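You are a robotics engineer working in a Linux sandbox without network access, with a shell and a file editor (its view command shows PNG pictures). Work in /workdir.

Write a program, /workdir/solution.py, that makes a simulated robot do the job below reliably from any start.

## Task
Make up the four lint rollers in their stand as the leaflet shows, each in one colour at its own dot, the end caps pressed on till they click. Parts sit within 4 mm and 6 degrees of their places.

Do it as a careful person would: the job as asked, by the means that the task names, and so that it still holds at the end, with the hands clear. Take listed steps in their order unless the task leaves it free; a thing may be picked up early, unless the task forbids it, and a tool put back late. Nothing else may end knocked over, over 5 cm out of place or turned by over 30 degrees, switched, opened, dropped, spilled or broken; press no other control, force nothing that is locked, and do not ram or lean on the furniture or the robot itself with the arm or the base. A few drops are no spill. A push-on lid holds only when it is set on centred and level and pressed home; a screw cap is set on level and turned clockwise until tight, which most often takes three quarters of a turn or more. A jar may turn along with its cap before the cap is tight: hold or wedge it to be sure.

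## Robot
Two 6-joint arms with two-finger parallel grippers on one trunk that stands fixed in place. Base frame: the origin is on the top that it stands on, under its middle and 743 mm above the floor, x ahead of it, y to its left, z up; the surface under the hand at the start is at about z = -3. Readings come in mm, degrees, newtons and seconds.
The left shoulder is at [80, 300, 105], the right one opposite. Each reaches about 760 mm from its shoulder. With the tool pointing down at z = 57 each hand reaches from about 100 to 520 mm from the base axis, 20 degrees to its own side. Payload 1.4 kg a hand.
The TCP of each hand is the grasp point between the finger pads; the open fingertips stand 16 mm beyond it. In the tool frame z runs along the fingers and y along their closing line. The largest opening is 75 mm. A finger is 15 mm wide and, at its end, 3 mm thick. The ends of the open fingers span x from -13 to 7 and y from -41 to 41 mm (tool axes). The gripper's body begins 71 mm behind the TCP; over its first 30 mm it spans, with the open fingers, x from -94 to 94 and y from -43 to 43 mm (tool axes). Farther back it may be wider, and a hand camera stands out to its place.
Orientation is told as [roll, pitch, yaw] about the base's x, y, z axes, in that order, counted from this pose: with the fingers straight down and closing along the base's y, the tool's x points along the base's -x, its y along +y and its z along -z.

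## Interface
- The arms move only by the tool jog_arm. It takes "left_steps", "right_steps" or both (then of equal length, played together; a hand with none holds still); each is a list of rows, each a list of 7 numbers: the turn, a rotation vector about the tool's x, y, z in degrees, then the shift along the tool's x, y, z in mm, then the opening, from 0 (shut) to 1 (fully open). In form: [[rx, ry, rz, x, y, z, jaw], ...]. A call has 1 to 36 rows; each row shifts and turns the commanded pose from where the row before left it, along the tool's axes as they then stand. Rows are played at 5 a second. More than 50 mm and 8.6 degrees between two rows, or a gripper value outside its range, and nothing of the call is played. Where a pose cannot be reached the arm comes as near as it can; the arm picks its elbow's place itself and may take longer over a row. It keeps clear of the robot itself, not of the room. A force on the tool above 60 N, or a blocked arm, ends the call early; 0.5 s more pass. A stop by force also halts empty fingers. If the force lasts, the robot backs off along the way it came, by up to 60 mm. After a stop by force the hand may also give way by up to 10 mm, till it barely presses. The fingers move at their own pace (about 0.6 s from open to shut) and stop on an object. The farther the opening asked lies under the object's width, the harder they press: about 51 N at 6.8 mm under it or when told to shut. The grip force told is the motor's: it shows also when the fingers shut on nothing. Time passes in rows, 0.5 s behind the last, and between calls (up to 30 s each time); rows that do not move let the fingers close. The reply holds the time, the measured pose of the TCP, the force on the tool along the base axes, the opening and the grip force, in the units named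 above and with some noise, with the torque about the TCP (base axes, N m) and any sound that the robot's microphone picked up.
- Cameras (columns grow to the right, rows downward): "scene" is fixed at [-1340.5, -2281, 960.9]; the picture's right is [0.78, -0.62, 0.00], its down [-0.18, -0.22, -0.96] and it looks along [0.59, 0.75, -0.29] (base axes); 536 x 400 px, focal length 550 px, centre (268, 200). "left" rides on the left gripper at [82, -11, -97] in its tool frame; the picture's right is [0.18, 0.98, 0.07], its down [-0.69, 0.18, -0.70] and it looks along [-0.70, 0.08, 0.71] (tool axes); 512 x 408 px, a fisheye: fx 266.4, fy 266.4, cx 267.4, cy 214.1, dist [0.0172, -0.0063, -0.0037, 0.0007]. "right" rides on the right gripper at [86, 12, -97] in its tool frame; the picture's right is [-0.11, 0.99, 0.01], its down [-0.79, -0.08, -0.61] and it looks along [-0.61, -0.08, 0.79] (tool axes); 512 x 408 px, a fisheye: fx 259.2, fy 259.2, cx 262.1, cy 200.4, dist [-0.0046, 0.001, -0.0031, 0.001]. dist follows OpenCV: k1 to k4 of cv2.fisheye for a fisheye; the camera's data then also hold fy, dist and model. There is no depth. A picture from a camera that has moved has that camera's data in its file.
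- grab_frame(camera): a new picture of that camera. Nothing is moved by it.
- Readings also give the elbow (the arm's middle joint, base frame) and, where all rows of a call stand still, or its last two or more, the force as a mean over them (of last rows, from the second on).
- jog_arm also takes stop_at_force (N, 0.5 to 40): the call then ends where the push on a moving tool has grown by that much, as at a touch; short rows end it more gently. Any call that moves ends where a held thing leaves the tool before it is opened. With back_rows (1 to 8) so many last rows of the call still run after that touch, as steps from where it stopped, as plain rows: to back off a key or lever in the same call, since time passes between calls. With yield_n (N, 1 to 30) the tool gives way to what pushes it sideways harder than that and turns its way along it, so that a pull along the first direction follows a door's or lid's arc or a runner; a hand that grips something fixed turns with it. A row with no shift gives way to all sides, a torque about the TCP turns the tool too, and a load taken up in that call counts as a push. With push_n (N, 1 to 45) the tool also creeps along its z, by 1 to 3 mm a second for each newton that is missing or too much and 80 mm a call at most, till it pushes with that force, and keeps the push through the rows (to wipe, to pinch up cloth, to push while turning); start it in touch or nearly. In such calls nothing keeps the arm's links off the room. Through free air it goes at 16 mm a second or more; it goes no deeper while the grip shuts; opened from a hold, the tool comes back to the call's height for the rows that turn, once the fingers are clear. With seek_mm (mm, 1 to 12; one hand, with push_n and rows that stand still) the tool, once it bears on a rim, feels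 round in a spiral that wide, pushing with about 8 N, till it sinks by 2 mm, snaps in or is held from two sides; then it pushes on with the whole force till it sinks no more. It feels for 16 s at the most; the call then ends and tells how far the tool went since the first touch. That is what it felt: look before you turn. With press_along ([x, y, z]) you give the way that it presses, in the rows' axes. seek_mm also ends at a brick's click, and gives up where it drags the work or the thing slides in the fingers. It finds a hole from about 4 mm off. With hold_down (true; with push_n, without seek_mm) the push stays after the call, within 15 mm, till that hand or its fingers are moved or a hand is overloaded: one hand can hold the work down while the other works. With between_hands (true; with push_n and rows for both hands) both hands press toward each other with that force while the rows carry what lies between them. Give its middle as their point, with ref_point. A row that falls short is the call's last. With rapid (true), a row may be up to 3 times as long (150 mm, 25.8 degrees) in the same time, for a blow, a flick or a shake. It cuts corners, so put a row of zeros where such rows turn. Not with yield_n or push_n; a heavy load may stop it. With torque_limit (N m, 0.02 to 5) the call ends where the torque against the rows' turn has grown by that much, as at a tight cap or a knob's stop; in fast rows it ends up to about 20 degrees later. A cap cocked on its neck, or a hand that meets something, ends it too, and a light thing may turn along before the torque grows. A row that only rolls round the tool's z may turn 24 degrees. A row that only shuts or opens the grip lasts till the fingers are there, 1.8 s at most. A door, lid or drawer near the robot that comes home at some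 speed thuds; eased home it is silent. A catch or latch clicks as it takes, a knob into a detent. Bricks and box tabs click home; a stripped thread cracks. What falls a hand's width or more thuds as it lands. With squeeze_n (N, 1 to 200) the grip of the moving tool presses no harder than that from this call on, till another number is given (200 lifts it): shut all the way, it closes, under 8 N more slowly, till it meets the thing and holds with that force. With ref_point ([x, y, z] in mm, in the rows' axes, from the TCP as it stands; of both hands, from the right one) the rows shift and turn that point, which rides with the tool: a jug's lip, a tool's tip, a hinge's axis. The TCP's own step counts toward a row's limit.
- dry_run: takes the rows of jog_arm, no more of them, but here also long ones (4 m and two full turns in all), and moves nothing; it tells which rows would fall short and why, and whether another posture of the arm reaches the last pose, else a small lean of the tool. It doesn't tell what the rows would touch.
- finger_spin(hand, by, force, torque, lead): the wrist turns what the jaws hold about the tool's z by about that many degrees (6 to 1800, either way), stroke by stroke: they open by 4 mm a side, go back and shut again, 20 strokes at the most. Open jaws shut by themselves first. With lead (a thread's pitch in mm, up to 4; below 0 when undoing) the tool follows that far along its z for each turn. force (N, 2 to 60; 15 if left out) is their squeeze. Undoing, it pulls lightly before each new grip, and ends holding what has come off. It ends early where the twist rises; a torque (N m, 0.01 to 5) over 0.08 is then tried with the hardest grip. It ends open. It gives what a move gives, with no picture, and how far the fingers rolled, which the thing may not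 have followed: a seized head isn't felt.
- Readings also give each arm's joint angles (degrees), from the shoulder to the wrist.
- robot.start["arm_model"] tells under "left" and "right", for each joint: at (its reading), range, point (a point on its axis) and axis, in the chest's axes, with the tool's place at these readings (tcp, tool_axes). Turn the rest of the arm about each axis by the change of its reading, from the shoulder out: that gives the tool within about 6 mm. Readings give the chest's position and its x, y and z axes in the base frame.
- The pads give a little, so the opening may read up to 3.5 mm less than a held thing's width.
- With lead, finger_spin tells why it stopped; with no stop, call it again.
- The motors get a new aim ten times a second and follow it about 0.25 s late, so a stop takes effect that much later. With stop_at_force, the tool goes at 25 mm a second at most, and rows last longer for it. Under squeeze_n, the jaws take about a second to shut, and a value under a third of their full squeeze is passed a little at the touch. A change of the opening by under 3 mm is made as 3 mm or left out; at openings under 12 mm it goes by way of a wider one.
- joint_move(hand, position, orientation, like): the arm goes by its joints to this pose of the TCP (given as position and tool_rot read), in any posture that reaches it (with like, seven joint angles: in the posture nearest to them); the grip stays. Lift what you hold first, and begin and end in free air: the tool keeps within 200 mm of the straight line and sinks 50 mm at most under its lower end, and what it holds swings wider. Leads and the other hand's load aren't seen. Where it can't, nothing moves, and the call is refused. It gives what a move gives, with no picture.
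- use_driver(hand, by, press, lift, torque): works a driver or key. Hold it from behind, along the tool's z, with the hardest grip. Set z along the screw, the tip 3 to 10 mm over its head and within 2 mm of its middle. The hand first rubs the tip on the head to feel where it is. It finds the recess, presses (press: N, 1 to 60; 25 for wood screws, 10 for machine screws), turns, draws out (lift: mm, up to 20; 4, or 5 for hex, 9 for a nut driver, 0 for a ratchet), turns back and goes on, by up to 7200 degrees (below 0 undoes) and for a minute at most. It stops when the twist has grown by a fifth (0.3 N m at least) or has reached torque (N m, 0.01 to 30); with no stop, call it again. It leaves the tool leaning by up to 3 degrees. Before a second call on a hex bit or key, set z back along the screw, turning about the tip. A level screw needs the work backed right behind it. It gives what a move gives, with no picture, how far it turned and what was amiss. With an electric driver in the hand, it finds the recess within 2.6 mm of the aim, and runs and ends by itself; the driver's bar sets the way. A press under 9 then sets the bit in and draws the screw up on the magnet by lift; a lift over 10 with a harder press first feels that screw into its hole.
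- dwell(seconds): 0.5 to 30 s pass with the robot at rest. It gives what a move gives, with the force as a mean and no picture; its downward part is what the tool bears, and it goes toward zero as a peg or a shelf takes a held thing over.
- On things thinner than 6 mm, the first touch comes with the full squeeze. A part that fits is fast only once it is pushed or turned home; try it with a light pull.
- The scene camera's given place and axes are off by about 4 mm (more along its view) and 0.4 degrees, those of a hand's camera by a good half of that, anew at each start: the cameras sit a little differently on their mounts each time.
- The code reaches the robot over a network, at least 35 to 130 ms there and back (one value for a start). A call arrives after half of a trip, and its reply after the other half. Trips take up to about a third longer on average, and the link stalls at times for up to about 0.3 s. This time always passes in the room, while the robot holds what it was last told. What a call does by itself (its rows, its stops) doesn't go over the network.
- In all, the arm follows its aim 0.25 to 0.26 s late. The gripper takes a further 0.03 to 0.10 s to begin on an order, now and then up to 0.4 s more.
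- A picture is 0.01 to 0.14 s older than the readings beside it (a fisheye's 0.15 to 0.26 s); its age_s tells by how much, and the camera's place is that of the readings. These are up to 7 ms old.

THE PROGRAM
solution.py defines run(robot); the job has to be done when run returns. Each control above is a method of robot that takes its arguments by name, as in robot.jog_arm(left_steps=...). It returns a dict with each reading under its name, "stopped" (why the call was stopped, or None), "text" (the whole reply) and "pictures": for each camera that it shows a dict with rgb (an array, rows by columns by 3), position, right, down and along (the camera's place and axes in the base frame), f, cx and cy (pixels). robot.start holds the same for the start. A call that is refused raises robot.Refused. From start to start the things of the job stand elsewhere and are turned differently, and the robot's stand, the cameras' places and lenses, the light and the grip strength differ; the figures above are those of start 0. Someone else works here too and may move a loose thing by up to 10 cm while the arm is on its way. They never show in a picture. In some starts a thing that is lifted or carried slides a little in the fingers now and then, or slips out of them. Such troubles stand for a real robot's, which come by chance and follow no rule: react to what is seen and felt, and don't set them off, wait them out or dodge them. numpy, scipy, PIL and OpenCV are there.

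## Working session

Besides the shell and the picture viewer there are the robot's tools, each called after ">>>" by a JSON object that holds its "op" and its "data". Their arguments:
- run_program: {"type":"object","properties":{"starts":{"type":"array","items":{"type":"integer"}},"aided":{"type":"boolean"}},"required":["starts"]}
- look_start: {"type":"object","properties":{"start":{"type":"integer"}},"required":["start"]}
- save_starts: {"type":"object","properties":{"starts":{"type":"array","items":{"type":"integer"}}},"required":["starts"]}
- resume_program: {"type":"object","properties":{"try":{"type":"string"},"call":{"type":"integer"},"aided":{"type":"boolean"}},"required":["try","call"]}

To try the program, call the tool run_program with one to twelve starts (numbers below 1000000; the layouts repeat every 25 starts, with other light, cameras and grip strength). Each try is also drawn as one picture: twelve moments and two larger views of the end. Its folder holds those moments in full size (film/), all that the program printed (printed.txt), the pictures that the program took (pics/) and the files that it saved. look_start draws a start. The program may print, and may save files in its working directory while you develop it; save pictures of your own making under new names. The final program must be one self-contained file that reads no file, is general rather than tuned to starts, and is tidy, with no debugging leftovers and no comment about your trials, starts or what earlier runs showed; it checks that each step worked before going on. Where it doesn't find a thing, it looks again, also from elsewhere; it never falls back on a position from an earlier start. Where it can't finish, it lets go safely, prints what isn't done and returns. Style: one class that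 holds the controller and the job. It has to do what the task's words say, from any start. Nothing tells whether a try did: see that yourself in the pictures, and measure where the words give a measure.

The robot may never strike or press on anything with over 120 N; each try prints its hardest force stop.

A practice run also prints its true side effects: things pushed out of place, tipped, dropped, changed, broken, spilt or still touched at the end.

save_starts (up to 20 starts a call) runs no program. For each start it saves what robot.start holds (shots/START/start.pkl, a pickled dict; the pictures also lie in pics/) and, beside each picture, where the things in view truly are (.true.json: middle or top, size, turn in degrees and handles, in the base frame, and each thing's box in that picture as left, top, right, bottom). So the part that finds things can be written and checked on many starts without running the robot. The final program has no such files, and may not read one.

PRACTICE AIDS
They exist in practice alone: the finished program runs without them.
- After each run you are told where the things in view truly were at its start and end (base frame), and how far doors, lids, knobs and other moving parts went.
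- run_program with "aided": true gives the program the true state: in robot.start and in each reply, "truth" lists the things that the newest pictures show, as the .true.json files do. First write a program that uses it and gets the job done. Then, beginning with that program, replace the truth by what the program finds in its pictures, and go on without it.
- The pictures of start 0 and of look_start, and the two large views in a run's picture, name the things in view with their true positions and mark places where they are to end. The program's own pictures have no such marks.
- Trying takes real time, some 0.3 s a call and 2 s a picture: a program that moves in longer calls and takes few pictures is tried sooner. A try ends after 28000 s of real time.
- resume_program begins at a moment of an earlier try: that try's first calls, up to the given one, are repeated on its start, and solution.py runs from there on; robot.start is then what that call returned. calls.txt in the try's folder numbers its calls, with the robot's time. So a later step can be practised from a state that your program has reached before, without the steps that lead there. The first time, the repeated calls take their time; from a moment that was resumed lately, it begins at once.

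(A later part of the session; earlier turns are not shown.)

```bash
cd /workdir && wc -l src/*.py && cat src/e_plan.py
```

```text
   381 src/a_geometry.py
   391 src/b_vision.py
   584 src/c_belief.py
   388 src/d_motion.py
   294 src/e_plan.py
   370 src/f_job.py
  2408 total

    # ------------------------------------------------------------------------------------------ planning

    def part(self, kind, colour):
        return next(thing for thing in self.things if (thing.kind, thing.colour) == (kind, colour))

    def roller(self, carrier):
        """A handle and the parts on it; nothing for any other carrier."""
        return [thing for thing in self.things
                if carrier and carrier.kind == "handle" and (thing is carrier or thing.parent is carrier)]

    def seat(self, kind, colour):
        """Where this kind of part belongs on the roller of a colour, and how far above that it starts to engage."""
        if kind == "handle":
            place = socket_place(self.stand.order.index(colour)) + Z * SEAT_HEIGHT[kind]
            parent, rest = self.stand, "socketed"
        else:
            place, parent, rest = Z * SEAT_HEIGHT[kind], self.part("handle", colour), "threaded"
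        return Record(name=(kind, colour), parent=parent, rest=rest, place=place, entry=ENTRY[kind] * self.scale)

    def seat_pose(self, seat):
        if seat.parent is None:
            return seat.place + Z * self.bench, seat.axes
        p, R = self.pose(seat.parent)
        return p + R @ seat.place * self.scale, R

    def way_up(self, seat):
        """The direction from which a part comes to a seat."""
        return self.seat_pose(seat)[1][:, 2] if seat.entry else Z

    @staticmethod
    def bench_seat(rest, place, axes):
        return Record(name=None, parent=None, rest=rest, place=place, axes=axes, entry=0)

    def present_seat(self, thing):
        return self.seat(*thing.seat) if thing.seat else self.bench_seat(thing.rest, thing.p - Z * self.bench, thing.R)

    def occupant(self, kind, colour):
        return next((thing for thing in self.located() if thing.seat == (kind, colour)), None)

    def bare_spots(self, offsets, radius):
        """Spots of the bench, the best first, that have this much room round each of some offsets from them."""
        points = BENCH_GRID[::10, ::10].reshape(-1, 1, 3) + offsets
        bare = on_map(self.bare, points).min(1) > 0.6
        points = points[bare & (np.abs(points[:, 0] - offsets[0] - X * 300) < [220, 300, 1]).all(1)]
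        spots = points[:, 0] - offsets[0]
        room = np.min([distance(points + Z * (self.bench + 5), *shape)
                       for distance, shape, _ in self.surroundings(self.arms["left"]).shapes], (0, 2))
        chosen = []
        for i in np.argsort(length(spots - X * 300) / 8 - np.minimum(room, 100)):
            if room[i] > radius and all(length(spots[i] - spot) > 55 for spot in chosen):
                chosen.append(spots[i])
        return chosen

    def free_sockets(self):
        return [self.seat("handle", colour) for colour in COLOURS if not self.occupant("handle", colour)]

    def spare_seats(self, thing):
        """Where a part can wait for another grip: a handle in a free socket, any other part standing on the bench.

        What isn't upright may also be laid on its side, by way of which a cap is turned over, or upside down.
        """
        kind, upright = thing.kind, self.pose(thing)[1][2, 2]
        room, height = RADIUS[kind] + 18, HEIGHT[kind] * self.scale
        spots = [] if kind == "handle" else self.bare_spots([0 * Z], room)[:12]
        seats = [self.bench_seat("standing", spot, np.eye(3)) for spot in spots]
        seats += self.free_sockets() if kind == "handle" else []
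        for R in turn(2, np.arange(0, 360, 30)) @ turn(1, LYING_SLANT) if upright < 0.9 or not seats else []:
            line = np.outer(np.linspace(0, height, 8) - min(GRIP_BULGE * self.scale, height), R[:, 2])
            seats += [self.bench_seat("lying", spot + line[0] + Z * (RADIUS[kind] * self.scale + 1), R)
                      for spot in self.bare_spots(line * [1, 1, 0], room)[:1 if kind == "handle" else 4]]
        return seats + [self.bench_seat("lying", spot + Z * height, turn(1, 180)) for spot in spots if upright < -0.5]

    def grips(self, thing):
        """Ways to hold a part: tool poses in its frame, with its width there and how awkward each is."""
        kind, upright, ways = thing.kind, self.pose(thing)[1][2, 2], []
        if kind in DISCS:
            for lean in [-25, -18, -10, 0, *range(10, 50, 5)] + [-45, -38, 50, 60, 75, 90] * int(upright < 0.9):
                ahead, _, up = tool_axes(0, lean)
                pinch = [1.5 + lean / 9, 0, min(16, 23 - lean / 7)]
                point = Z * (HEIGHT[kind] / 5 - np.min(FINGER[0] @ up)) - X * (ahead @ pinch)
                ways.append((point, lean, RADIUS[kind], abs(lean - 35) / 60))
                if upright < -0.5 and -25 <= lean <= 50:
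                    ways.append((Z * HEIGHT[kind] * self.scale - point, lean - 180, RADIUS[kind], 0))
            ways += [(Z * HEIGHT[kind] / 2 - 10 * tool_axes(0, lean)[:, 2], lean, RADIUS[kind], 1)
                     for lean in (-120, -105, -90, -75, -60, 105, 120, 135) if abs(upright) < 0.9]
        elif kind == "handle":
            for height, radius, cost in ((GRIP_BULGE, RADIUS[kind], 0), (112, ROD_RADIUS, 0.7),
                                         (185, ROD_RADIUS, 1.2)):
                ways += [(Z * height * self.scale - 6 * tool_axes(0, lean)[:, 2], lean, radius, cost)
                         for lean in (-105, -90, -75, -60, *range(20, 105, 5), 115, 130)]
        else:
            leans = [-20, 0, 20, 32, 42, 50, 58, 65, 72] + [-80, -65, -52, -42, 81, 90] * int(upright < 0.9)
            ways = [(Z * height * self.scale, lean, RADIUS[kind], abs(height - 55) / 70 + abs(lean - 45) / 80)
                    for height in (45, 60, 75, 90) for lean in leans]
        points, leans, radii, costs = map(np.array, zip(*ways))
        return Record(p=points, R=tool_axes(0 * leans, leans), width=2 * radii * self.scale, cost=costs)

    def rate(self, arm, p, R, opening, near):
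        """Merit and postures of candidate motions, each a row of points with one rotation; -inf if impossible."""
        q = joint_angles(arm, p, R[..., None, :, :])
        room = joint_room(arm, q).min(-1)
        merit, able = np.full(room.shape, -np.inf), (room > -2) & (np.abs(R[..., 2, 1]) < 0.35)
        if able.any():
            balls, around = gripper_balls(min(opening, FULL_OPENING), arm.mount[0]), self.surroundings(arm, near, [])
            gap = self.clearance(arm, q[able].reshape(-1, 6), balls, around, True).reshape(able.sum(), -1).min(1)
            twist = np.abs(q[able][:, 0, 4:]) @ [1 / 200, 1 / 400] + 30 * R[able][:, 2, 1] ** 2
            ease = 1.5 * np.sqrt(np.clip(gap / 16, 0, 1)) + 0.8 * np.sqrt(np.clip(room[able] / 10, 0, 1)) - twist
            cramped = np.maximum([3 - gap, 1 - room[able], (STRETCHED - q[able][..., 2].min(1)) / 20], 0).sum(0)
            failed = sum(np.exp(-(length(q[able][:, 0] - posture) / 18) ** 2) for posture in arm.failures)
            merit[able] = np.where(gap > -2, ease - cramped - failed, -np.inf)
        return merit, q

    @staticmethod
    def approaches(arm, p, axis, step):
        """Frames round a part's axis; the first has a level y, for an upright part across the arm's line of reach."""
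        return frames_about(axis, p - FOOT[arm.hand] - Z * p[2] if abs(axis[2]) > 0.99 else -Z, step)

    def pickings(self, arm, thing, grips):
        """For each grip, the best way for an arm to take a part where it now rests; some may be taken by either end."""
        p, R = self.pose(thing)
        ends = [1] if thing.kind in ("handle", "cap") else [end for end in (1, -1) if end * R[2, 2] > -0.7]
        frames = np.vstack([self.approaches(arm, p, end * R[:, 2], 10) for end in ends])
        upended = np.repeat(ends, 36) < 0
        feet = p + np.outer(upended, R[:, 2]) * HEIGHT[thing.kind] * self.scale
        points, tools = feet + np.einsum("fij,gj->gfi", frames, grips.p), frames @ grips.R[:, None]
        back = tools[..., 2] * BACK_OFF[thing.kind]
        motions = np.stack([points, points - back / 2, points - back, points + Z * LIFT / 2, points + Z * LIFT], 2)
        merit, q = self.rate(arm, motions, tools, grips.width.max() + GRASP_ROOM, [thing.slot])
        return [Record(merit=merit[g, f] - grips.cost[g], postures=q[g, f], width=grips.width[g], upended=upended[f],
                       p=(points[g, f] - p) @ R, R=R.T @ tools[g, f]) for g, f in enumerate(merit.argmax(1))]

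    def placings(self, arm, thing, grips, seat, step=6, falls=(0,)):
        """For each grip, the best way for an arm to bring a part to a seat and to leave it, backward or over its top.

        Where the hand can't go all the way down, the part slides the last bit by itself.
        """
        p, R = self.seat_pose(seat)
        frames = self.approaches(arm, p, R[:, 2], step)
        points, tools = p + np.einsum("fij,gj->gfi", frames, grips.p), frames @ grips.R[:, None]
        near = [other.slot for other in [thing] + self.roller(seat.parent)]
        top = p[2] + R[2, 2] * HEIGHT[thing.kind] * self.scale
        slides, best = SLIDES[thing.kind] if seat.entry else falls, [Record(merit=-np.inf)] * len(points)
        for upward, slide in product((False, True), slides):
            cost = (slide - slides[0]) / 25 + 0.8 * upward
            if max(placing.merit for placing in best) + cost > 3.3:
                continue
            lowest = points + Z * slide
            retreat = np.maximum(upward * (top + 12 - lowest[..., 2]), BACK_OFF[thing.kind])
            away = (Z if upward else -tools[..., 2]) * retreat[..., None]
            way_down = np.linspace(lowest, points + Z * (seat.entry + ARRIVAL[thing.kind]), 4, axis=2)
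            motions = np.concatenate([way_down, np.stack([lowest + away / 2, lowest + away], 2)], 2)
            merit, q = self.rate(arm, motions, tools, grips.width.max() + RELEASE_ROOM, near)
            for g, f in enumerate(merit.argmax(1)):
                if merit[g, f] - cost > best[g].merit:
                    best[g] = Record(merit=merit[g, f] - cost, postures=q[g, f], R=tools[g, f], slide=slide,
                                     upward=upward, retreat=retreat[g, f])
        return best

    def placing_as_held(self, arm, seat):
        axis = arm.held.R[:, 2]
        R = frames_about(axis, np.cross(Y, axis), 360)[0]
        grip = Record(p=-arm.held.p[None] @ R, R=R.T[None], width=np.array([arm.width]))
        return self.placings(arm, arm.held, grip, seat, step=2, falls=(0, 6, 15, 30))[0]

    def best_pressing(self, cap):
        """The arm and the way to press on a cap that load the wrist least and leave its joints room to push."""
        top = self.pose(cap)[0] + Z * HEIGHT["cap"] * self.scale
        R = tool_axes(*np.mgrid[0:360:5, 10:64:2].reshape(2, -1))
        motions = (top - R @ FINGERTIPS)[:, None] + np.outer([0, 28], Z)
        near = [thing.slot for thing in self.roller(cap.parent)]
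        ways = []
        for arm in self.arms.values():
            merit, q = self.rate(arm, motions, R, 0, near)
            for i in np.flatnonzero(merit > -np.inf):
                lead = deflection(arm_chain(arm, q[i, 0]), top, -Z * 30)
                lack = max(q[i, 0, 3] + lead[3] - JOINT_STOPS[1, 3], 0)
                ways.append((merit[i] - length(lead) / 8 - lack / 3, arm, Record(R=R[i], postures=q[i])))
        if not ways:
            raise RuntimeError(f"neither arm can press on the {cap.colour} cap")
        return max(ways, key=lambda way: way[0])[1:]

    def elbow_room(self, p, R):
        """How far each socket is from the nearer of the arms' columns, for one or many poses of the stand."""
        return np.min([[length((p + R @ socket_place(i) * self.scale - foot)[..., :2]) for i in range(4)]
                       for foot in FOOT.values()], 0)

    def dragged(self, socket, shift):
        """The stand's pose(s) when it is dragged by a socket at one end: it swings about a point toward the other."""
        p, R = self.pose(self.stand)
        lever = 1.67 * socket[0] * R[:, 0]
        axes = turn(2, np.degrees(np.arctan2(np.cross(lever, shift)[..., 2], (lever + shift) @ lever))) @ R
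        return p + R @ socket + shift - axes @ socket, axes

    def best_drag(self, socket):
        """The shift of a socket that gives the arms room, while the stand stays near its place and meets nothing."""
        shifts = np.mgrid[-72:73:6, -72:73:6, :1].reshape(3, -1).T
        p, R = self.dragged(socket, shifts * np.linspace(0, 1, 4)[:, None, None])
        plate = np.array(list(product(np.linspace(-1, 1, 17), (-1, 0, 1), [1]))) * STAND_HALF * self.scale
        points = p[:, :, None] + plate @ R.swapaxes(2, 3)
        self.stand.rest = None
        shapes = self.surroundings(self.arms["left"]).shapes
        self.stand.rest = "standing"
        gaps = np.array([distance(points, *shape).min(2) for distance, shape, _ in shapes])
        allowed = ((gaps >= np.minimum(gaps[:, :1] - 1, 10)).all((0, 1)) & (length(p[-1] - p[0]) < 36)
                   & (angle_between(R[-1, ..., 0], R[0, ..., 0]) < 20))
        merit = (np.minimum(self.elbow_room(p[-1], R[-1]).min(0), ELBOW_ROOM + 32) - length(shifts) / 10
                 - np.sum(np.maximum(35 - gaps[:, -1], 0) ** 2, 0) / 50)
        return shifts[np.where(allowed, merit, -np.inf).argmax()]

    def best_pinching(self, socket):
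        """The arm and the tool's rotation, in the stand's frame, with which to pinch a socket and drag the stand."""
        axes, ways = tool_axes(*np.mgrid[0:360:5, 0:40:5].reshape(2, -1)), []
        stages = self.pose(self.stand), self.dragged(socket, self.best_drag(socket))
        for arm in self.arms.values():
            (first, q), (last, _) = (self.rate(arm, p + R @ socket + np.outer([0, LIFT], Z), R @ axes,
                                               2 * RADIUS["socket"] + GRASP_ROOM, [self.stand.slot]) for p, R in stages)
            i = np.argmax(first + last)
            ways.append((first[i] + last[i], arm, Record(R=axes[i], postures=q[i])))
        if max(way[0] for way in ways) == -np.inf:
            raise RuntimeError("neither arm can slide the stand")
        return max(ways, key=lambda way: way[0])[1:]

    def best_move(self, things, seat):
        """The best way to bring one of some like parts to a seat with one grip; None if there is none."""
        grips, moves = self.grips(things[0]), []
        for arm in self.arms.values():
            pickings = [self.pickings(arm, thing, grips) for thing in things]
            able = np.flatnonzero(np.max([[picking.merit for picking in row] for row in pickings], 0) > -np.inf)
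            if len(able):
                placings = self.placings(arm, things[0], Record(p=grips.p[able], R=grips.R[able], width=grips.width),
                                         seat)
                moves += [Record(merit=row[g].merit + placing.merit, arm=arm, thing=thing, seat=seat, picking=row[g],
                                 placing=placing) for thing, row in zip(things, pickings)
                          for g, placing in zip(able, placings)]
        return max((move for move in moves if move.merit > -np.inf), key=lambda move: move.merit, default=None)

    def best_relay(self, thing, goal):
        """The best move to a spare seat from which a part can go on toward its goal; None if there is none."""
        relays, before = [], dict(vars(thing))
        for seat in self.spare_seats(thing):
            lying = seat.rest == "lying"
            move = not (lying and any(relay.seat.entry and relay.merit > -1 for relay in relays)) and self.best_move(
                [thing], seat)
            if move:
                thing.parent, thing.rest, (thing.p, thing.R) = None, seat.rest, self.seat_pose(seat)
                onward = [self.best_move([thing], stage) for stage in [goal] + lying * self.free_sockets()]
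                vars(thing).update(before)
                if any(onward) or thing.rest == "lying":
                    then = max((step.merit for step in onward if step), default=move.merit - 12)
                    move.merit = min(move.merit, then) - 1 - 2.5 * lying
                    relays.append(move)
        return max(relays, key=lambda move: move.merit, default=None)

    def next_move(self, kind, colours):
        """What to move next so that the rollers of these colours get their part of this kind."""
        direct, awkward = [], []
        free = [colour for colour in colours if not self.occupant(kind, colour)]
        for colour in free or colours:
            things = [thing for thing in self.located() if thing.kind == kind
                      and (thing.colour == colour or (thing.colour == "grey" and not thing.seat))]
            move = self.best_move(things, self.seat(kind, colour)) if free else None
            direct += [move] if move else []
            awkward += [] if move and move.merit > EASY else [(thing, colour, move) for thing in things]
        easy = [move for move in direct if move.merit > EASY]
        if kind != "handle" and easy:
            return min(easy, key=lambda move: move.merit)
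        for thing, colour, move in awkward:
            relay = self.best_relay(thing, self.seat(kind, colour))
            if relay and (not move or relay.merit > move.merit):
                return relay
            if move and thing.seat:
                return move
        fair = [move for move in direct if move.merit > 0]
        if fair:
            return max(fair, key=lambda move: (bool(move.thing.seat),
                                               length(self.seat_pose(move.seat)[0] - SHOULDER[move.arm.hand])))
        for thing, colour, move in awkward:
            move = (not move or move.picking.merit < 0) and self.clearing_move(thing) or move
            if move:
                return move
        raise RuntimeError(f"neither arm can bring the {thing.colour} {kind} to its place")

    def clearing_move(self, thing):
        """A move that takes away a part that stands in the way of this one; None if there is none."""
        p = self.pose(thing)[0]
        others = [other for other in self.located() if other.rest == "standing" and other.kind in ORDER
                  and other is not thing and length(other.p - p) < 170]
        for other in sorted(others, key=lambda other: length(other.p - p) - HEIGHT[other.kind]):
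            for seat in self.spare_seats(other):
                move = length(seat.place - p) > 170 and self.best_move([other], seat)
                if move and move.merit > 0:
                    return move
        return None
```

```bash
cd /workdir && cat src/f_job.py
```

```text
    # ------------------------------------------------------------------------------------------ handling a part

    def watch(self):
        """Look with both cameras. For each thing's slot: True if one sees it, False if it is missing, else None."""
        first, second = (self.look(arm).seen for arm in sorted(self.arms.values(), key=lambda arm: not arm.held))
        return {slot: seen if second[slot] is None else seen or second[slot] for slot, seen in first.items()}

    def verify(self, thing):
        """Whether a thing is seen where it is believed to be, if need be from other viewpoints."""
        seen = self.watch()[thing.slot]
        for _ in range(2):
            view = not seen and self.look_at(self.middle(thing))
            seen = view.seen[thing.slot] if view else seen
        return seen

    def stand_by(self, arm, seat, placing, postures):
        """Take the other arm out of the way of this one's postures, to where it sees the seat from the side."""
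        other = self.arms[OTHER[arm.hand]]
        mouth, heading = self.seat_pose(seat)[0] + Z * seat.entry, np.cross(placing.R[:, 1], Z)
        if not self.viewpoint(other, mouth, 210, 25, heading, np.vstack([postures, placing.postures, arm.q]), 25):
            self.withdraw(other)

    def upended(self, thing):
        """A part's pose on its parent, counted from its other end."""
        return thing.p + thing.R[:, 2] * HEIGHT[thing.kind] * self.scale, thing.R @ turn(0, 180)

    def pick_up(self, arm, thing, picking):
        """Take a part from where it rests, looking at it on the way in, and lift it."""
        def grasp(back):
            p, R = self.pose(thing)
            return p + R @ (picking.p - back * picking.R[:, 2]), R @ picking.R

        planned, hover = grasp(0)[0], grasp(BACK_OFF[thing.kind])
        self.attempt = arm, picking.postures[0]
        arm.jaw = min(picking.width + GRASP_ROOM, FULL_OPENING)
        self.travel(arm, joint_angles(arm, *hover))
        for back, tolerance in ((14, 2.5), (0, 1.1)):
            view = self.study(self.still_picture(arm))
            seen, axis = view.seen[thing.slot], self.pose(thing)[1][:, 2]
            if seen and thing.kind == "cap" and self.top_side(thing, self.middle(thing), axis, [view]) @ axis < 0:
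                self.put(thing, "lying", None, *self.upended(thing), np.ones(6))
                self.glide(arm, *hover)
                raise RuntimeError(f"the {thing.colour} cap lies the other way round")
            if seen is False or (back and not seen) or length(grasp(0)[0] - planned) > 10:
                thing.missed += not seen
                self.glide(arm, *hover)
                raise RuntimeError(f"the {thing.colour} {thing.kind} is not where it was")
            if not self.settle(arm, *grasp(back), tolerance):
                self.glide(arm, *hover)
                raise RuntimeError(f"the hand does not get to the {thing.colour} {thing.kind}")
        self.set_jaws(arm, 0, SQUEEZE[thing.kind])
        if abs(arm.opening + 1 - picking.width) > 5:
            self.set_jaws(arm, picking.width + GRASP_ROOM)
            self.loosen(thing, 3)
            self.glide(arm, *hover)
            raise RuntimeError(f"the fingers did not close on the {thing.colour} {thing.kind}")
        if picking.upended:
            thing.p, thing.R = self.upended(thing)
        arm.held, arm.width, arm.origin = thing, picking.width, self.present_seat(thing)
        self.put(thing, "held", arm, *self.pose(thing), np.full(6, 0.2))
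        self.loosen(thing, 1.2)
        thing.p[1] -= (thing.p - thing.R[:, 2] * (thing.p @ thing.R[:, 2]))[1]
        p, R = self.pose(arm)
        self.glide(arm, p + Z * LIFT, R)
        self.check_hold(arm)

    def check_hold(self, arm):
        """Measure how a part sits in the fingers, where it may have tipped, or slid down or along its axis."""
        def support(p, slack):
            thing.p = p
            fit = self.fit_outline(view, thing, slack)
            return fit.support if fit else 0

        thing, view = arm.held, self.still_picture(arm)
        places = [thing.p] + [thing.p - way * slide for way in (thing.R[:, 2], self.pose(arm)[1][2])
                              for slide in np.arange(5, 0.15 * HEIGHT[thing.kind] + 10, 5)]
        supports = np.array([support(p, 1.5) for p in places])
        slid = supports.max() > max(supports[0] + 0.06, 0.45)
        tipped = supports[0] > support(places[0], 0) + 0.1
        thing.p = places[supports.argmax() if slid else 0]
        self.loosen(thing, 2 if slid or tipped else 0.5)
        if not self.study(view).seen[thing.slot]:
            self.measure_anew(thing, self.still_picture(arm))

    def measure_anew(self, thing, view):
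        """Look for a held part well round where it is believed to be."""
        covariance = self.covariance.copy()
        self.loosen(thing, 3)
        if not self.track(view, thing, 4):
            self.covariance = covariance

    def carrying_pose(self, arm, seat, placing, height, offset=0):
        """The tool pose that holds the part as it is to rest in a seat, this far above the seat."""
        p, R = self.seat_pose(seat)
        axes = align(placing.R @ arm.held.R[:, 2], R[:, 2]) @ placing.R
        return p + self.way_up(seat) * height + offset - axes @ arm.held.p, axes

    def offset_from(self, seat, thing):
        """How far a part's foot is above a seat, and its way aside from there."""
        offset, up = self.pose(thing)[0] - self.seat_pose(seat)[0], self.way_up(seat)
        return offset @ up, offset - up * (offset @ up)

    def line_up(self, arm, seat, placing, aside):
        """Bring the held part just over the mouth of its seat, in hops that get the joints past their friction."""
        bias = np.zeros(3)
        for hop in range(7):
            self.glide(arm, *self.carrying_pose(arm, seat, placing, seat.entry + 11, 4 * placing.R[:, 1]))
            self.glide(arm, *self.carrying_pose(arm, seat, placing, seat.entry + 3, aside + bias))
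            miss = self.offset_from(seat, arm.held)[1] - aside
            if length(miss) < LINE_UP[arm.held.kind] * (1 + hop / 6):
                return
            bias = np.clip(bias - 0.5 * miss, -3, 3)

    def stir(self, arm, seat, placing, height):
        """Lower a handle in a narrow spiral, so that it finds the hole under its socket's funnel."""
        shares = np.linspace(0, 1, 17)[1:]
        top = self.offset_from(seat, arm.held)[0]
        p, R = self.carrying_pose(arm, seat, placing, top + (height - top) * shares[:, None],
                                  turn(2, 720 * shares) @ X * np.minimum(12 - 12 * shares, 3)[:, None])
        self.drive(arm, joint_angles(arm, p, R[None]), free=False)

    def engage(self, arm, seat, placing):
        """Line the held part up with its seat and start it; where it catches, lift it and try again a bit aside."""
        def entered():
            height, aside = self.offset_from(seat, thing)
            return self.clicked or (height < seat.entry - ENTERED[thing.kind] and length(aside) < 3.5)

        thing, goal = arm.held, max(seat.entry - 11, 0)
        for attempt in range(14):
            self.glide(arm, *self.carrying_pose(arm, seat, placing, seat.entry + 9))
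            if attempt % 3 == 2:
                self.measure_anew(thing, self.still_picture(self.arms[OTHER[arm.hand]]))
            elif attempt:
                self.check_hold(arm)
            self.play(arm, [arm.command])
            seen = self.watch()
            if False in (seen[thing.slot], seen[seat.parent.slot]) and attempt < 2:
                continue
            if seat.parent.missed >= 3:
                break
            radius = 0.5 * LINE_UP[thing.kind] * np.sqrt(max(attempt - 1, 0))
            self.line_up(arm, seat, placing, turn(2, 137.5 * attempt) @ X * radius)
            p, R = self.pose(arm)
            self.glide(arm, p - (self.offset_from(seat, thing)[0] - goal) * self.way_up(seat), R, 4, free=False)
            if seat.rest == "socketed" and not entered():
                self.stir(arm, seat, placing, goal)
            self.shake(seat)
            if entered() and self.watch() and entered():
                return
        self.glide(arm, *self.carrying_pose(arm, seat, placing, seat.entry + ARRIVAL[thing.kind]))
        raise RuntimeError(f"the {thing.colour} {thing.kind} does not go on")

    def shake(self, seat):
        """What carries a seat may have shifted when it was touched."""
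        self.loosen(self.stand, 0.15)
        for thing in self.roller(seat.parent):
            self.loosen(thing, 0.5)

    def lower(self, arm, seat, placing):
        """Lower the held part toward its seat, as far as planned or as the arm reaches."""
        heights = np.arange(placing.slide - 1, self.offset_from(seat, arm.held)[0] - 2, 2)
        heights = [height for height in heights
                   if joint_room(arm, joint_angles(arm, *self.carrying_pose(arm, seat, placing, height))) > -4.5]
        for height in heights[::15][::-1]:
            self.glide(arm, *self.carrying_pose(arm, seat, placing, height), step=8, free=False)

    def back_off(self, arm, distance, upward):
        """Draw the open fingers away from a part: upward, or as nearly backward as the arm can."""
        p, R = self.pose(arm)
        goals = p + distance * unit(np.linspace(Z if upward else -R[:, 2], Z, 6))
        room = joint_room(arm, joint_angles(arm, goals, R[None]))
        self.glide(arm, goals[np.minimum(room, -3).argmax()], R)

    def set_down(self, arm, seat):
        """Bring the held part to a seat, lower it, let go and see that it sits there."""
        thing = arm.held
        placing = self.placing_as_held(arm, seat)
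        if placing.merit == -np.inf:
            raise RuntimeError(f"the {thing.colour} {thing.kind} can't be brought to its seat as it is held")
        self.attempt, self.clicked = (arm, placing.postures[0]), False
        arrival = self.carrying_pose(arm, seat, placing, seat.entry + ARRIVAL[thing.kind])
        self.travel(arm, joint_angles(arm, *arrival))
        self.check_hold(arm)
        if seat.entry:
            if self.arms[OTHER[arm.hand]].watched is None:
                self.stand_by(arm, seat, placing, arm.q)
            self.engage(arm, seat, placing)
        self.lower(arm, seat, placing)
        self.set_jaws(arm, arm.width + RELEASE_ROOM)
        arm.held = None
        self.put(thing, seat.rest, seat.parent, *self.seat_pose(seat), LANDING[seat.rest])
        thing.seat, thing.home = seat.name, self.clicked
        self.shake(seat)
        self.back_off(arm, placing.retreat, placing.upward)
        self.play(arm, [arm.command])
        if not self.verify(thing):
            raise RuntimeError(f"the {thing.colour} {thing.kind} is not seen in its seat")
        if self.offset_from(seat, thing)[0] > 5:
            if seat.rest == "socketed":
                self.put(thing, "lying", None, *self.pose(thing), np.ones(6))
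            raise RuntimeError(f"the {thing.colour} {thing.kind} is not down in its seat")

    def push_down(self, arm):
        """Push straight down with the fingertips, harder and harder till there is a click."""
        def fingertips():
            p, R = self.read_pose(arm.hand)
            return p + R @ FINGERTIPS

        spot, chain, rest = fingertips(), arm_chain(AS_READ[arm.hand], arm.q), arm.command
        steering, commands = np.zeros(3), [rest]
        try:
            for force in PUSHES:
                commands.append(rest + deflection(chain, spot, steering - Z * force))
                self.play(arm, np.linspace(*commands[-2:], 3)[1:])
                drift = (fingertips() - spot) * [1, 1, 0]
                if self.clicked or length(drift) > 14:
                    break
                steering -= 0.25 * drift
        except RuntimeError:
            commands = [rest]
        self.play(arm, commands[::-1])

    def press_on(self, cap):
        """Press a cap home with the shut fingertips on its middle."""
        def over_cap(height):
            p, R = self.pose(cap)
            return p + R[:, 2] * HEIGHT["cap"] * self.scale + Z * height - pressing.R @ FINGERTIPS, pressing.R

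        seat = self.seat(*cap.seat)
        cap.pressings += 1
        arm, pressing = self.best_pressing(cap)
        self.attempt, self.clicked = (arm, pressing.postures[0]), False
        self.stand_by(arm, seat, pressing, arm.q)
        arm.jaw = 0
        self.travel(arm, joint_angles(arm, *over_cap(28)))
        self.study(self.still_picture(arm))
        self.glide(arm, *over_cap(10))
        self.play(arm, [arm.command])
        if not self.watch()[cap.slot]:
            raise RuntimeError(f"the {cap.colour} cap is not on its roller")
        if not self.settle(arm, *over_cap(4), 1.0, FINGERTIPS):
            raise RuntimeError(f"the fingertips do not get to the {cap.colour} cap")
        try:
            self.glide(arm, *over_cap(-3), free=False)
            self.push_down(arm)
            self.glide(arm, *over_cap(28), free=False)
        finally:
            cap.home = self.clicked
        self.shake(seat)
        self.covariance[cap.slot + 2, cap.slot + 2] += 9
        self.play(arm, [arm.command])
        self.watch()
        if not cap.home:
            raise RuntimeError(f"the {cap.colour} cap did not click")

    def slide_stand(self):
        """Slide the empty stand a little, by its end socket, away from an arm that has no room to work there."""
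        def grasp(p, R, height=0):
            return p + R @ socket + Z * height, R @ pinching.R

        stand, width = self.stand, 2 * RADIUS["socket"] * self.scale
        end = 3 * self.elbow_room(*self.pose(stand))[::3].argmin()
        socket = (socket_place(end) + Z * (HEIGHT["socket"] - 5)) * self.scale
        arm, pinching = self.best_pinching(socket)
        self.attempt = arm, pinching.postures[0]
        self.withdraw(self.arms[OTHER[arm.hand]])
        arm.jaw = width + GRASP_ROOM
        self.travel(arm, joint_angles(arm, *grasp(*self.pose(stand), LIFT)))
        if not self.study(self.still_picture(arm)).seen[stand.slot]:
            stand.missed += 1
            raise RuntimeError("the stand is not where it was")
        self.glide(arm, *grasp(*self.pose(stand), 30))
        if self.settle(arm, *grasp(*self.pose(stand)), 2):
            stand.slid, before = True, self.pose(arm)[0]
            self.set_jaws(arm, 0, SQUEEZE["handle"])
            self.glide(arm, *grasp(*self.dragged(socket, self.best_drag(socket))), step=5, free=False)
            shift = (self.pose(arm)[0] - before) * [1, 1, 0]
            self.put(stand, "standing", None, *self.dragged(socket, shift), [5, 5, 9, 0.02, 0.02, 3])
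            self.set_jaws(arm, width + GRASP_ROOM)
        self.back_off(arm, LIFT, True)
        if not stand.slid or not self.verify(stand):
            raise RuntimeError("the stand is not seen in its new place")

    # ------------------------------------------------------------------------------------------ the whole job

    def lacking(self, kind):
        """The colours of the rollers that don't have their part of this kind yet."""
        return [colour for colour in COLOURS
                if not self.occupant(kind, colour) or self.occupant(kind, colour).colour not in (colour, "grey")]

    def stand_is_cramped(self):
        return (not self.stand.slid and len(self.free_sockets()) == 4
                and self.elbow_room(*self.pose(self.stand)).min() < ELBOW_ROOM)

    def loose_caps(self):
        """The caps that sit on their rollers but haven't clicked, the least pressed first."""
        caps = [thing for thing in self.things if thing.kind == "cap" and thing.seat and not thing.home]
        return sorted(caps, key=lambda cap: cap.pressings)

    def carry_out(self, move):
        self.stand_by(move.arm, move.seat, move.placing, move.picking.postures)
        self.pick_up(move.arm, move.thing, move.picking)
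        self.set_down(move.arm, move.seat)

    def put_back(self, arm):
        """Free a hand after a setback: set down what it still holds, or note that this has slipped out."""
        thing = arm.held
        if arm.opening < arm.width - 6:
            self.lose(thing)
            arm.held = None
            return
        seats = [arm.origin] + self.spare_seats(thing)
        seats.sort(key=lambda seat: seat.rest == "lying" and thing.kind != "handle")
        for fall, seat in product((0, 30), seats):
            placing = self.placing_as_held(arm, seat)
            if placing.merit > -np.inf and (seat.entry or placing.slide <= fall):
                self.set_down(arm, seat)
                return
        raise RuntimeError(f"there is no place to set down the {thing.colour} {thing.kind}")

    def inspect(self):
        """Look at each roller once more; True if nothing is missing from any."""
        for colour in COLOURS:
            self.look_at(self.seat_pose(self.seat("core", colour))[0] + Z * 60)
        return all(thing.missed < 2 for thing in self.things)

    def work(self):
        """Fit the parts in the leaflet's order, and take up again after each setback."""
        views, setbacks = self.survey(), 0
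        for step in range(MOST_STEPS):
            self.attempt = None
            try:
                for arm in self.arms.values():
                    if arm.held:
                        self.put_back(arm)
                self.search([] if step else views)
                kind = next((kind for kind in ORDER if self.lacking(kind)), None)
                if self.stand_is_cramped() and setbacks < 5:
                    self.slide_stand()
                elif any(cap.pressings < 3 or not kind for cap in self.loose_caps()):
                    self.press_on(self.loose_caps()[0])
                elif kind:
                    self.carry_out(self.next_move(kind, self.lacking(kind)))
                elif self.inspect():
                    return
            except Exception as setback:
                print("Setback:", setback)
                if self.attempt:
                    self.attempt[0].failures.append(self.attempt[1])
                setbacks += SETBACKS / 2 if str(setback).startswith("not found") else 1
                if setbacks > SETBACKS:
                    raise

    def run(self):
        """Do the job; in any case end with the hands empty and clear, and tell what isn't done."""
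        try:
            self.work()
        except Exception as error:
            print("Stopped:", error)
        for arm in 2 * list(self.arms.values()):
            try:
                if arm.held:
                    self.put_back(arm)
                self.withdraw(arm)
            except Exception as error:
                print("While clearing away:", error)
        undone = [f"no {kind} at {', '.join(self.lacking(kind))}" for kind in ORDER if self.lacking(kind)]
        undone += [f"the {cap.colour} cap has not clicked" for cap in self.loose_caps()]
        print("Not done: " + "; ".join(undone) if undone else "All four rollers are made up.")
```

```bash
cd /workdir && cat src/d_motion.py
```

```text
    # ------------------------------------------------------------------------------------------ keeping clear

    def hulls(self, thing):
        """Cylinders (start, end, radius) that cover a thing."""
        p, R = self.pose(thing)
        if thing.kind == "stand":
            pieces = [(socket_place(i), socket_place(i) + Z * HEIGHT["socket"], RADIUS["socket"]) for i in range(4)]
        elif thing.kind == "handle":
            pieces = [(0 * Z, Z * GRIP_LENGTH, RADIUS["handle"]), (Z * GRIP_LENGTH, Z * HEIGHT["handle"], ROD_RADIUS)]
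        else:
            pieces = [(0 * Z, Z * HEIGHT[thing.kind], RADIUS[thing.kind])]
        return [(p + R @ start * self.scale, p + R @ end * self.scale, radius * self.scale)
                for start, end, radius in pieces]

    def middle(self, thing):
        return np.mean([hull[:2] for hull in self.hulls(thing)], (0, 1))

    def tool_balls(self, arm):
        """Balls that cover an arm's gripper and what it holds, in the tool frame."""
        p, R = self.pose(arm)
        balls = []
        for start, end, radius in self.hulls(arm.held) if arm.held else []:
            rim = turn(2, np.linspace(0, 360, int(radius / 2.5), endpoint=False)) @ X @ self.pose(arm.held)[1].T
            for middle in np.linspace(start, end, 2 + int(length(end - start) / 18)):
                balls += [[*(middle + spoke * (radius - 3) - p) @ R, 4] for spoke in rim]
        return np.vstack([*balls, gripper_balls(max(arm.opening, arm.jaw), arm.mount[0])])

    def surroundings(self, arm, near=(), other_postures=None):
        """What an arm has to keep clear of. At work its fingers may come up to the things that are named as near."""
        other = self.arms[OTHER[arm.hand]]
        postures = self.posture(other)[None] if other_postures is None else np.reshape(other_postures, (-1, 6))
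        centres, radii = arm_balls(other, postures, self.tool_balls(other))
        shapes = [(cylinder_distance, piece, False) for piece in MAST]
        shapes += [(box_distance, box, False) for box in self.boxes] + [(box_distance, box, True) for box in self.trays]
        shapes += [(box_distance, (foot, np.eye(3), FOOT_HALF), True) for foot in FOOT.values()]
        shapes.append((cylinder_distance, (FOOT[other.hand], SHOULDER[other.hand] + Z * 50, 65), False))
        for thing in self.things:
            if thing.rest not in (None, "held"):
                shapes += [(cylinder_distance, hull, thing.slot in near) for hull in self.hulls(thing)]
        if self.stand.rest:
            shapes.append((box_distance, (*self.pose(self.stand), STAND_HALF * [1, 1, 2] * self.scale), False))
        return Record(shapes=shapes, centres=centres.reshape(-1, 3), radii=np.tile(radii, len(postures)) + 8)

    def clearance(self, arm, q, tool_balls, around, at_work=False):
        """The least distance, for each posture, between an arm and its surroundings, itself included."""
        centres, radii = arm_balls(arm, q, tool_balls)
        base, _, _, hand = LINK_ENDS
        own = body_gap(arm.hand, centres, radii)
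        if (own < 40).any():
            as_read = arm_balls(AS_READ[arm.hand], q[own < 40] - self.joint_errors(arm, q[own.argmin()]), tool_balls)
            own[own < 40] = np.minimum(own[own < 40] + 4, body_gap(arm.hand, *as_read))
        wrist = np.sum((centres[:, hand - 1] - SHOULDER[arm.hand]) * turn(2, q[:, 0])[..., 0], 1) - 50
        centres, radii = centres[:, base:], radii[base:]
        fingers = at_work * 999.0 * (np.arange(len(radii)) >= len(radii) - 2 * len(FINGER_BALLS))
        gaps = (centres[..., 2] - radii - self.bench) * (1 if at_work else 0.4) + radii + fingers
        if len(around.radii):
            gaps = np.minimum(gaps, ball_gaps(centres, around.centres[None], around.radii))
        middles = centres.mean(0)
        spread = length(centres - middles).max(0) + radii + 40
        for distance, shape, near in around.shapes:
            close = distance(middles, *shape) < spread
            if close.any():
                gaps[:, close] = np.minimum(gaps[:, close], distance(centres[:, close], *shape) + near * fingers[close])
        return np.min([(gaps - radii).min(1), own, wrist], 0)

    def link_up(self, arm, ends, gaps_along):
        """Any postures that lead from one end to the other through free air, found by two random trees; else None."""
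        def grow(tree, target):
            branch = min(tree, key=lambda branch: length((branch[-1] - target) * JOINT_REACH))
            line, spare = gaps_along(branch[-1], target, 20 if count < 120 else 10)
            blocked = np.flatnonzero(spare[0] < 0)
            tree.append(branch + [line[int(blocked[0] * 0.7)] if len(blocked) else target])
            return not len(blocked)

        trees, count = ([[ends[0]]], [[ends[1]]]), 0
        if grow(trees[0], ends[1]):
            return list(ends)
        for count in range(450):
            spread = self.random.uniform(20, 200 + count) / JOINT_REACH
            target = self.random.normal(ends[0] + (ends[1] - ends[0]) * self.random.beta(0.5, 0.5), spread)
            grow(trees[count % 2], np.clip(target, *joint_limits(arm)))
            if grow(trees[1 - count % 2], trees[count % 2][-1][-1]):
                return trees[0][-1] + trees[1][-1][-2::-1]
        return None

    def route(self, arm, goal):
        """Postures that lead an arm to the goal by a short way that gives all things a wide berth; else None."""
        balls, around = self.tool_balls(arm), self.surroundings(arm)
        ends = np.array([self.posture(arm), goal])
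        tight = self.clearance(arm, ends, balls, around) - 2

        def gaps_along(a, b, margin):
            """Postures on a leg, and by how much their clearance exceeds what is needed and what is wished for."""
            line = np.linspace(a, b, 2 + int(length((b - a) * JOINT_REACH) / 10))
            ways = length((line[:, None] - ends) * JOINT_REACH)
            levels = [np.minimum(most, (tight + rise * ways).min(1)) for most, rise in ((margin, 0.15), (BERTH, 0.25))]
            return line, self.clearance(arm, line, balls, around) - np.array(levels)

        def cost(a, b):
            needed, wished = gaps_along(a, b, 10)[1]
            return 15 + np.sum(1 - np.minimum(wished / 4, 0) ** 3 + 1e4 * (needed < 0))

        path = self.link_up(arm, ends, gaps_along)
        costs = [cost(*leg) for leg in pairwise(path or [])]
        for count in range(160):
            if sum(costs) < length((goal - ends[0]) * JOINT_REACH) / 10 + 25 + count:
                break
            i, j = np.sort(self.random.choice(len(path), 2, replace=False))
            k, spread = self.random.integers(i, j), self.random.uniform(0, 60) / JOINT_REACH
            via = self.random.normal(path[k] + (path[k + 1] - path[k]) * self.random.beta(0.5, 0.5), spread)
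            detour = [path[i], np.clip(via, *joint_limits(arm)), path[j]][::2 if j > i + 1 and count % 4 == 0 else 1]
            new = [cost(*leg) for leg in pairwise(detour)]
            if sum(new) < sum(costs[i:j]):
                path[i:j + 1], costs[i:j] = detour, new
        return path

    # ------------------------------------------------------------------------------------------ moving

    def posture(self, arm):
        """The joint angles that an arm is believed to have truly."""
        return arm.q + self.joint_errors(arm, arm.q)

    def anchor(self, arm):
        """Command an arm to where it is, so that its commanded pose is known.

        Where that is refused, the arm is adrift till it can be done, and what it learns of its lag holds only so long.
        """
        arm.aim, arm.command = self.read_pose(arm.hand), arm.q
        if not arm.adrift:
            arm.anchored_lag = arm.lag.copy()
        try:
            self.take_reading(self.robot.joint_move(hand=arm.hand, position=self.reading[arm.hand + "_position"],
                                                    orientation=self.reading[arm.hand + "_tool_rot"]))
            arm.lag, arm.adrift = arm.anchored_lag, False
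        except self.robot.Refused:
            arm.lag_covariance[:, 3, 3] += 0.5
            arm.adrift = True

    def play(self, arm, commands, **options):
        """Send joint commands to an arm, as rows of steps of its tool that are rounded as the robot rounds them."""
        waiting, rows = list(np.clip(commands, *JOINT_STOPS)), []
        while waiting:
            (p, R), chain = arm.aim, arm_chain(AS_READ[arm.hand], waiting[0])
            swing, shift = rotation_vector(R.T @ chain.R).round(2), ((chain.p - p) @ R).round(1)
            if length(swing) > 8.4 or length(shift) > 48:
                waiting.insert(0, (arm.command + waiting[0]) / 2)
            else:
                rows.append(np.r_[swing, shift, arm.jaw / FULL_OPENING].tolist())
                arm.aim, arm.command = (p + R @ shift, R @ rotation(swing)), waiting.pop(0)
        for first in range(0, len(rows), 36):
            self.take_reading(self.robot.jog_arm(**{arm.hand + "_steps": rows[first:first + 36]}, **options))
            self.clicked |= any(sound in self.reading["text"] for sound in ("click", "snap"))
            if self.reading["stopped"]:
                reason = self.reading["stopped"]
                self.anchor(arm)
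                self.anchor(self.arms[OTHER[arm.hand]])
                raise RuntimeError(reason)
        if arm.held and arm.opening < arm.width - 6:
            raise RuntimeError(f"the {arm.held.colour} {arm.held.kind} has slipped out of the fingers")
        if "out of reach" in self.reading["text"]:
            self.anchor(arm)

    def drive(self, arm, path, free=True):
        """Follow true postures, with the commands ahead by the joints' lag, which is learnt in free air."""
        start, at, way, commands = arm.q, arm.q, np.zeros(6), []
        for posture in path:
            goal = posture - self.joint_errors(arm, posture)
            turned = (np.abs(goal - at) > 0.08) & (np.sign(goal - at) != way)
            start, way = np.where(turned, at, start), np.where(turned, np.sign(goal - at), way)
            at = np.where(way * (goal - at) > 0, goal, at)
            chain = arm_chain(arm, at)
            torques = gravity_torques(chain)
            causes = np.column_stack([way, way * np.abs(torques), torques, np.ones(6)])
            payload = WEIGHT[arm.held.kind] if arm.held else 0
            commands.append(at + np.sum(arm.lag * causes, 1) + deflection(chain, chain.p, Z * payload))
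        self.play(arm, commands + commands[-1:])
        if free:
            spread, miss = np.einsum("jab,jb->ja", arm.lag_covariance, causes), at - arm.q
            miss -= (miss[2] - np.clip(miss[2], -1, 1)) * STRETCHING * (at[2] < -15)
            telling = (np.abs(at - start) > 0.4) & (np.abs(miss) < 1.2) & (arm.command == commands[-1])
            gain = spread * (telling / (np.sum(spread * causes, 1) + 0.2 ** 2))[:, None]
            arm.lag += gain * miss[:, None]
            arm.lag_covariance += (0.04 * LAG_SPREAD[:, None]) ** 2 * np.eye(4) - gain[:, :, None] * spread[:, None]

    def withdraw(self, arm):
        """Raise an arm clear of the work, on its own side."""
        swing = 15 * SIDE[arm.hand]
        p = SHOULDER[arm.hand] + turn(2, swing) @ [270, 0, 215]
        self.travel(arm, joint_angles(arm, p, tool_axes(swing, 42)), precedence=False)

    def edge_up(self, arm):
        """Raise a hand that is hemmed in, if that brings it no nearer to anything; else False."""
        p, R = self.pose(arm)
        q = joint_angles(arm, np.linspace(p, p + Z * LIFT, 8), R[None])
        if joint_room(arm, q).min() < -5:
            return False
        gaps = self.clearance(arm, q, self.tool_balls(arm), self.surroundings(arm))
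        if gaps[0] > min(14, gaps.min() + 2):
            return False
        self.glide(arm, p + Z * LIFT, R, free=False)
        return True

    def travel(self, arm, goal, precedence=True):
        """Take an arm to a posture through free air; if it has precedence, the other arm makes way where it must."""
        if joint_room(arm, goal) < -6:
            raise RuntimeError(f"a pose is out of the {arm.hand} arm's reach")
        path = self.route(arm, goal)
        if path is None and precedence:
            self.withdraw(self.arms[OTHER[arm.hand]])
            path = self.route(arm, goal)
        while path is None:
            if not self.edge_up(arm):
                raise RuntimeError(f"the {arm.hand} arm finds no free way")
            path = self.route(arm, goal)
        arm.watched = None
        for a, b in pairwise(path):
            chain = arm_chain(arm, np.linspace(a, b, 9))
            swing = length(rotation_vector(chain.R[1:] @ chain.R[:-1].transpose(0, 2, 1)))
            rows = 8 * max(length(np.diff(chain.p, axis=0)).max() / 42, swing.max() / 8, np.abs(b - a).max() / 80)
            self.drive(arm, a + (b - a) * eased(rows)[:, None])
            p, R = self.pose(arm)
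            if length(p - chain.p[-1]) > 18 or length(rotation_vector(R @ chain.R[-1].T)) > 4.5:
                self.anchor(arm)
                self.drive(arm, self.posture(arm) + (a - self.posture(arm)) * eased(rows)[:, None], free=False)
                self.stand.missed = 2
                raise RuntimeError(f"the {arm.hand} arm was held up on its way")
            if arm.adrift:
                self.anchor(arm)

    def glide(self, arm, p, R, step=10.0, free=True):
        """Move the tool to a pose along a straight line."""
        here, axes = self.pose(arm)
        swing = rotation_vector(R @ axes.T)
        shares = eased(max(length(p - here), 3 * length(swing)) / step)[:, None]
        path = joint_angles(arm, here + (p - here) * shares, rotation(swing * shares) @ axes)
        if joint_room(arm, path).min() < -6:
            raise RuntimeError(f"a pose is out of the {arm.hand} arm's reach")
        self.drive(arm, path, free)

    def settle(self, arm, p, R, tolerance, point=np.zeros(3)):
        """Bring the tool to a pose in free air and nudge it till a point of it is within the tolerance; else False."""
        for count in range(7):
            self.glide(arm, p, R)
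            here, axes = self.pose(arm)
            miss = length((here - p + (axes - R) @ point) * [1, 1, 0.7])
            if miss < tolerance * (1 + count / 6):
                break
        return miss < tolerance + 3

    def set_jaws(self, arm, opening, squeeze=200):
        arm.jaw = min(opening, FULL_OPENING)
        self.play(arm, [arm.command] * 2, squeeze_n=squeeze)

    # ------------------------------------------------------------------------------------------ looking around

    def viewpoint(self, arm, target, distance, elevation, across, other_postures=None, depth=0):
        """Put a camera where it sees a point, and this deep below it, well and from the side of a direction."""
        headings, tilts, ranges, glances = (grid.ravel() for grid in np.meshgrid(
            np.arange(-180, 180, 15) + self.random.uniform(0, 15), np.arange(0, 70, 10),
            distance * np.array([0.8, 1.0, 1.3, 1.7, 2.2]), range(len(GLANCES))))
        R = tool_axes(headings, tilts)
        sight = np.einsum("nij,nj->ni", R, GLANCES[glances])
        eyes = target - sight * ranges[:, None]
        q = joint_angles(arm, eyes - R @ arm.mount[0], R)
        cost = (np.abs(np.log(ranges / distance)) + np.abs(np.degrees(np.arcsin(-sight[:, 2])) - elevation) / 50
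                + np.array([0, 0.14, 0.14, 0.5])[glances] + length((q - arm.q) * JOINT_REACH) / 1500
                + 1.5 * (sight @ unit(across)) ** 2)
        able = (joint_room(arm, q) > 4) & (np.minimum(eyes, eyes - R @ arm.mount[0])[:, 2] > self.bench + 150)
        order = np.flatnonzero(able)[np.argsort(cost[able])][:400]
        around = self.surroundings(arm, other_postures=other_postures)
        berth = 24 if self.stand.rest and not self.stand.missed else 38
        for first in range(0, len(order), 40):
            batch = order[first:first + 40]
            good = self.clearance(arm, q[batch], gripper_balls(FULL_OPENING, arm.mount[0]), around) > berth
            lines = np.linspace(eyes[batch], target - 45 * sight[batch], 16, axis=1)
            good &= ball_gaps(lines, around.centres[None], around.radii).min(1) > -4
            lines -= np.linspace(0 * Z, depth * Z, 16)
            for shape_distance, shape, _ in around.shapes:
                good &= shape_distance(lines, *shape).min(1) > 0
            if good.any():
                arm.jaw = FULL_OPENING
                self.travel(arm, q[batch[good][0]])
                arm.watched = target
                return True
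        return False

    def still_picture(self, arm):
        self.play(arm, [arm.command])
        return self.picture(arm)

    def survey(self):
        """Picture the bench from above what may stand on it, and find the parts, the tray and the leaflets."""
        self.list_parts()
        unknown = [(np.array([500, 0, 0]), np.eye(3), np.array([370, 900, 105])),
                   (np.array([500, 0, -50]), turn(1, 31), np.array([80, 900, 420]))]
        self.boxes, views = unknown, []
        for arm in self.arms.values():
            self.anchor(arm)
            self.drive(arm, self.posture(arm) - eased(1)[:, None] * [0, 3, 3, 0, 0, 0])
        for arm in self.arms.values():
            arm.jaw = 0
            for swing, reach, height, tilt, twist in SURVEY:
                swing *= SIDE[arm.hand]
                p = SHOULDER[arm.hand] * [1, 1, 0] + turn(2, swing) @ [reach, 0, height]
                self.travel(arm, joint_angles(arm, p, tool_axes(swing + twist * SIDE[arm.hand], tilt)))
                views.append(self.still_picture(arm))
                arm.palettes.append(views[-1].palette)
        self.map_bench(views)
        return views

    def map_bench(self, views):
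        """Find the parts, the bare bench, the leaflets, the handles' tray and the trays of other work."""
        self.boxes = []
        self.rough_calibration(views)
        self.locate_missing(views)
        if self.missing(*TUBES):
            for thing in self.located():
                thing.rest = None if thing.kind in TUBES else thing.rest
            self.locate_missing(views)
        views = self.unexplained(views)
        shares, seen = tint_shares(views, self.bench)
        self.bare = cv2.blur(np.where(seen > 0, shares["bench"], np.float32(UNSEEN)), (35, 35))
        self.foreign = cv2.blur(shares["wood"], (41, 41))
        self.boxes = leaflet_boxes(views, self.bench)
        for thing in self.located():
            if thing.kind == "handle" and thing.p[2] > self.bench + 18:
                middle = thing.p + thing.R[:, 2] * HEIGHT["handle"] / 2 * self.scale - Z * 24
                self.trays.append((middle, align(X, unit(thing.R[:, 2] * [1, 1, 0])), np.array([130, 45, 18])))
                tray = box_distance(BENCH_GRID, *self.trays[-1]) < 15
                self.bare[tray], self.foreign[tray] = UNSEEN, 0

    def look_at(self, place, earlier=None):
        """A studied picture of a place, from another side than an earlier picture; None if no camera gets a view."""
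        def remoteness(arm):
            return abs(length(place - SHOULDER[arm.hand]) - 330) + (150 if earlier and arm is earlier.arm else 0)

        across = place - earlier.p if earlier else self.random.normal(size=3) * [1, 1, 0]
        for arm in sorted(self.arms.values(), key=remoteness):
            if self.viewpoint(arm, place, 250, self.random.uniform(45, 75), across):
                return self.study(self.still_picture(arm))
        return None

    def follow_up(self, views):
        """Look for what is missing in the last pictures, and from two more sides at each thing that shows there."""
        count, leads = 5 if self.stand.rest else 30, []
        for thing in self.find_missing(views[-count:]):
            leads.append(self.middle(thing))
            thing.rest = None
        for place in leads:
            for _ in range(2):
                views += filter(None, [self.look_at(place, views[-1])])
            self.locate_missing(views[-count:])

    def lose(self, thing):
        """Note that a thing is no longer where it was; the rollers' parts keep their places on a lost stand."""
        thing.last_place = self.middle(thing) * [1, 1, 0]
        thing.rest = thing.seat = None

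    def recheck(self, thing):
        """Look again for a thing that was missed. The stand and what it carries count as lost only if plainly gone."""
        fixed, view = bool(thing.seat) or thing is self.stand, None
        thing.missed = 1 if fixed else 3
        for _ in range(4 if fixed else 1):
            view = self.look_at(self.middle(thing) + Z * 60 * (thing is self.stand), view)
            if not thing.missed:
                return
            if thing is self.stand and thing.missed == 2:
                self.loosen(thing, 6)
        if thing.missed >= 3:
            self.lose(thing)
        thing.missed = 0

    def search(self, earlier):
        """Find the things that have gone missing: where they were, round about there, and all over the bench."""
        for thing in self.located():
            if thing.missed >= 2 and (self.stand.rest or not thing.seat):
                self.recheck(thing)
        places = [thing.last_place + turn(2, 137.5 * k) @ X * 60 * np.sqrt(k)
                  for k in range(7) for thing in self.missing() if thing.last_place is not None]
        views = list(earlier)
        for place in places + [np.array(spot, float) for spot in 2 * SEARCH]:
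            if not self.missing():
                return
            views += filter(None, [self.look_at(place)])
            self.follow_up(views)
        if self.missing():
            raise RuntimeError("not found: " + ", ".join(f"{thing.colour} {thing.kind}" for thing in self.missing()))
```

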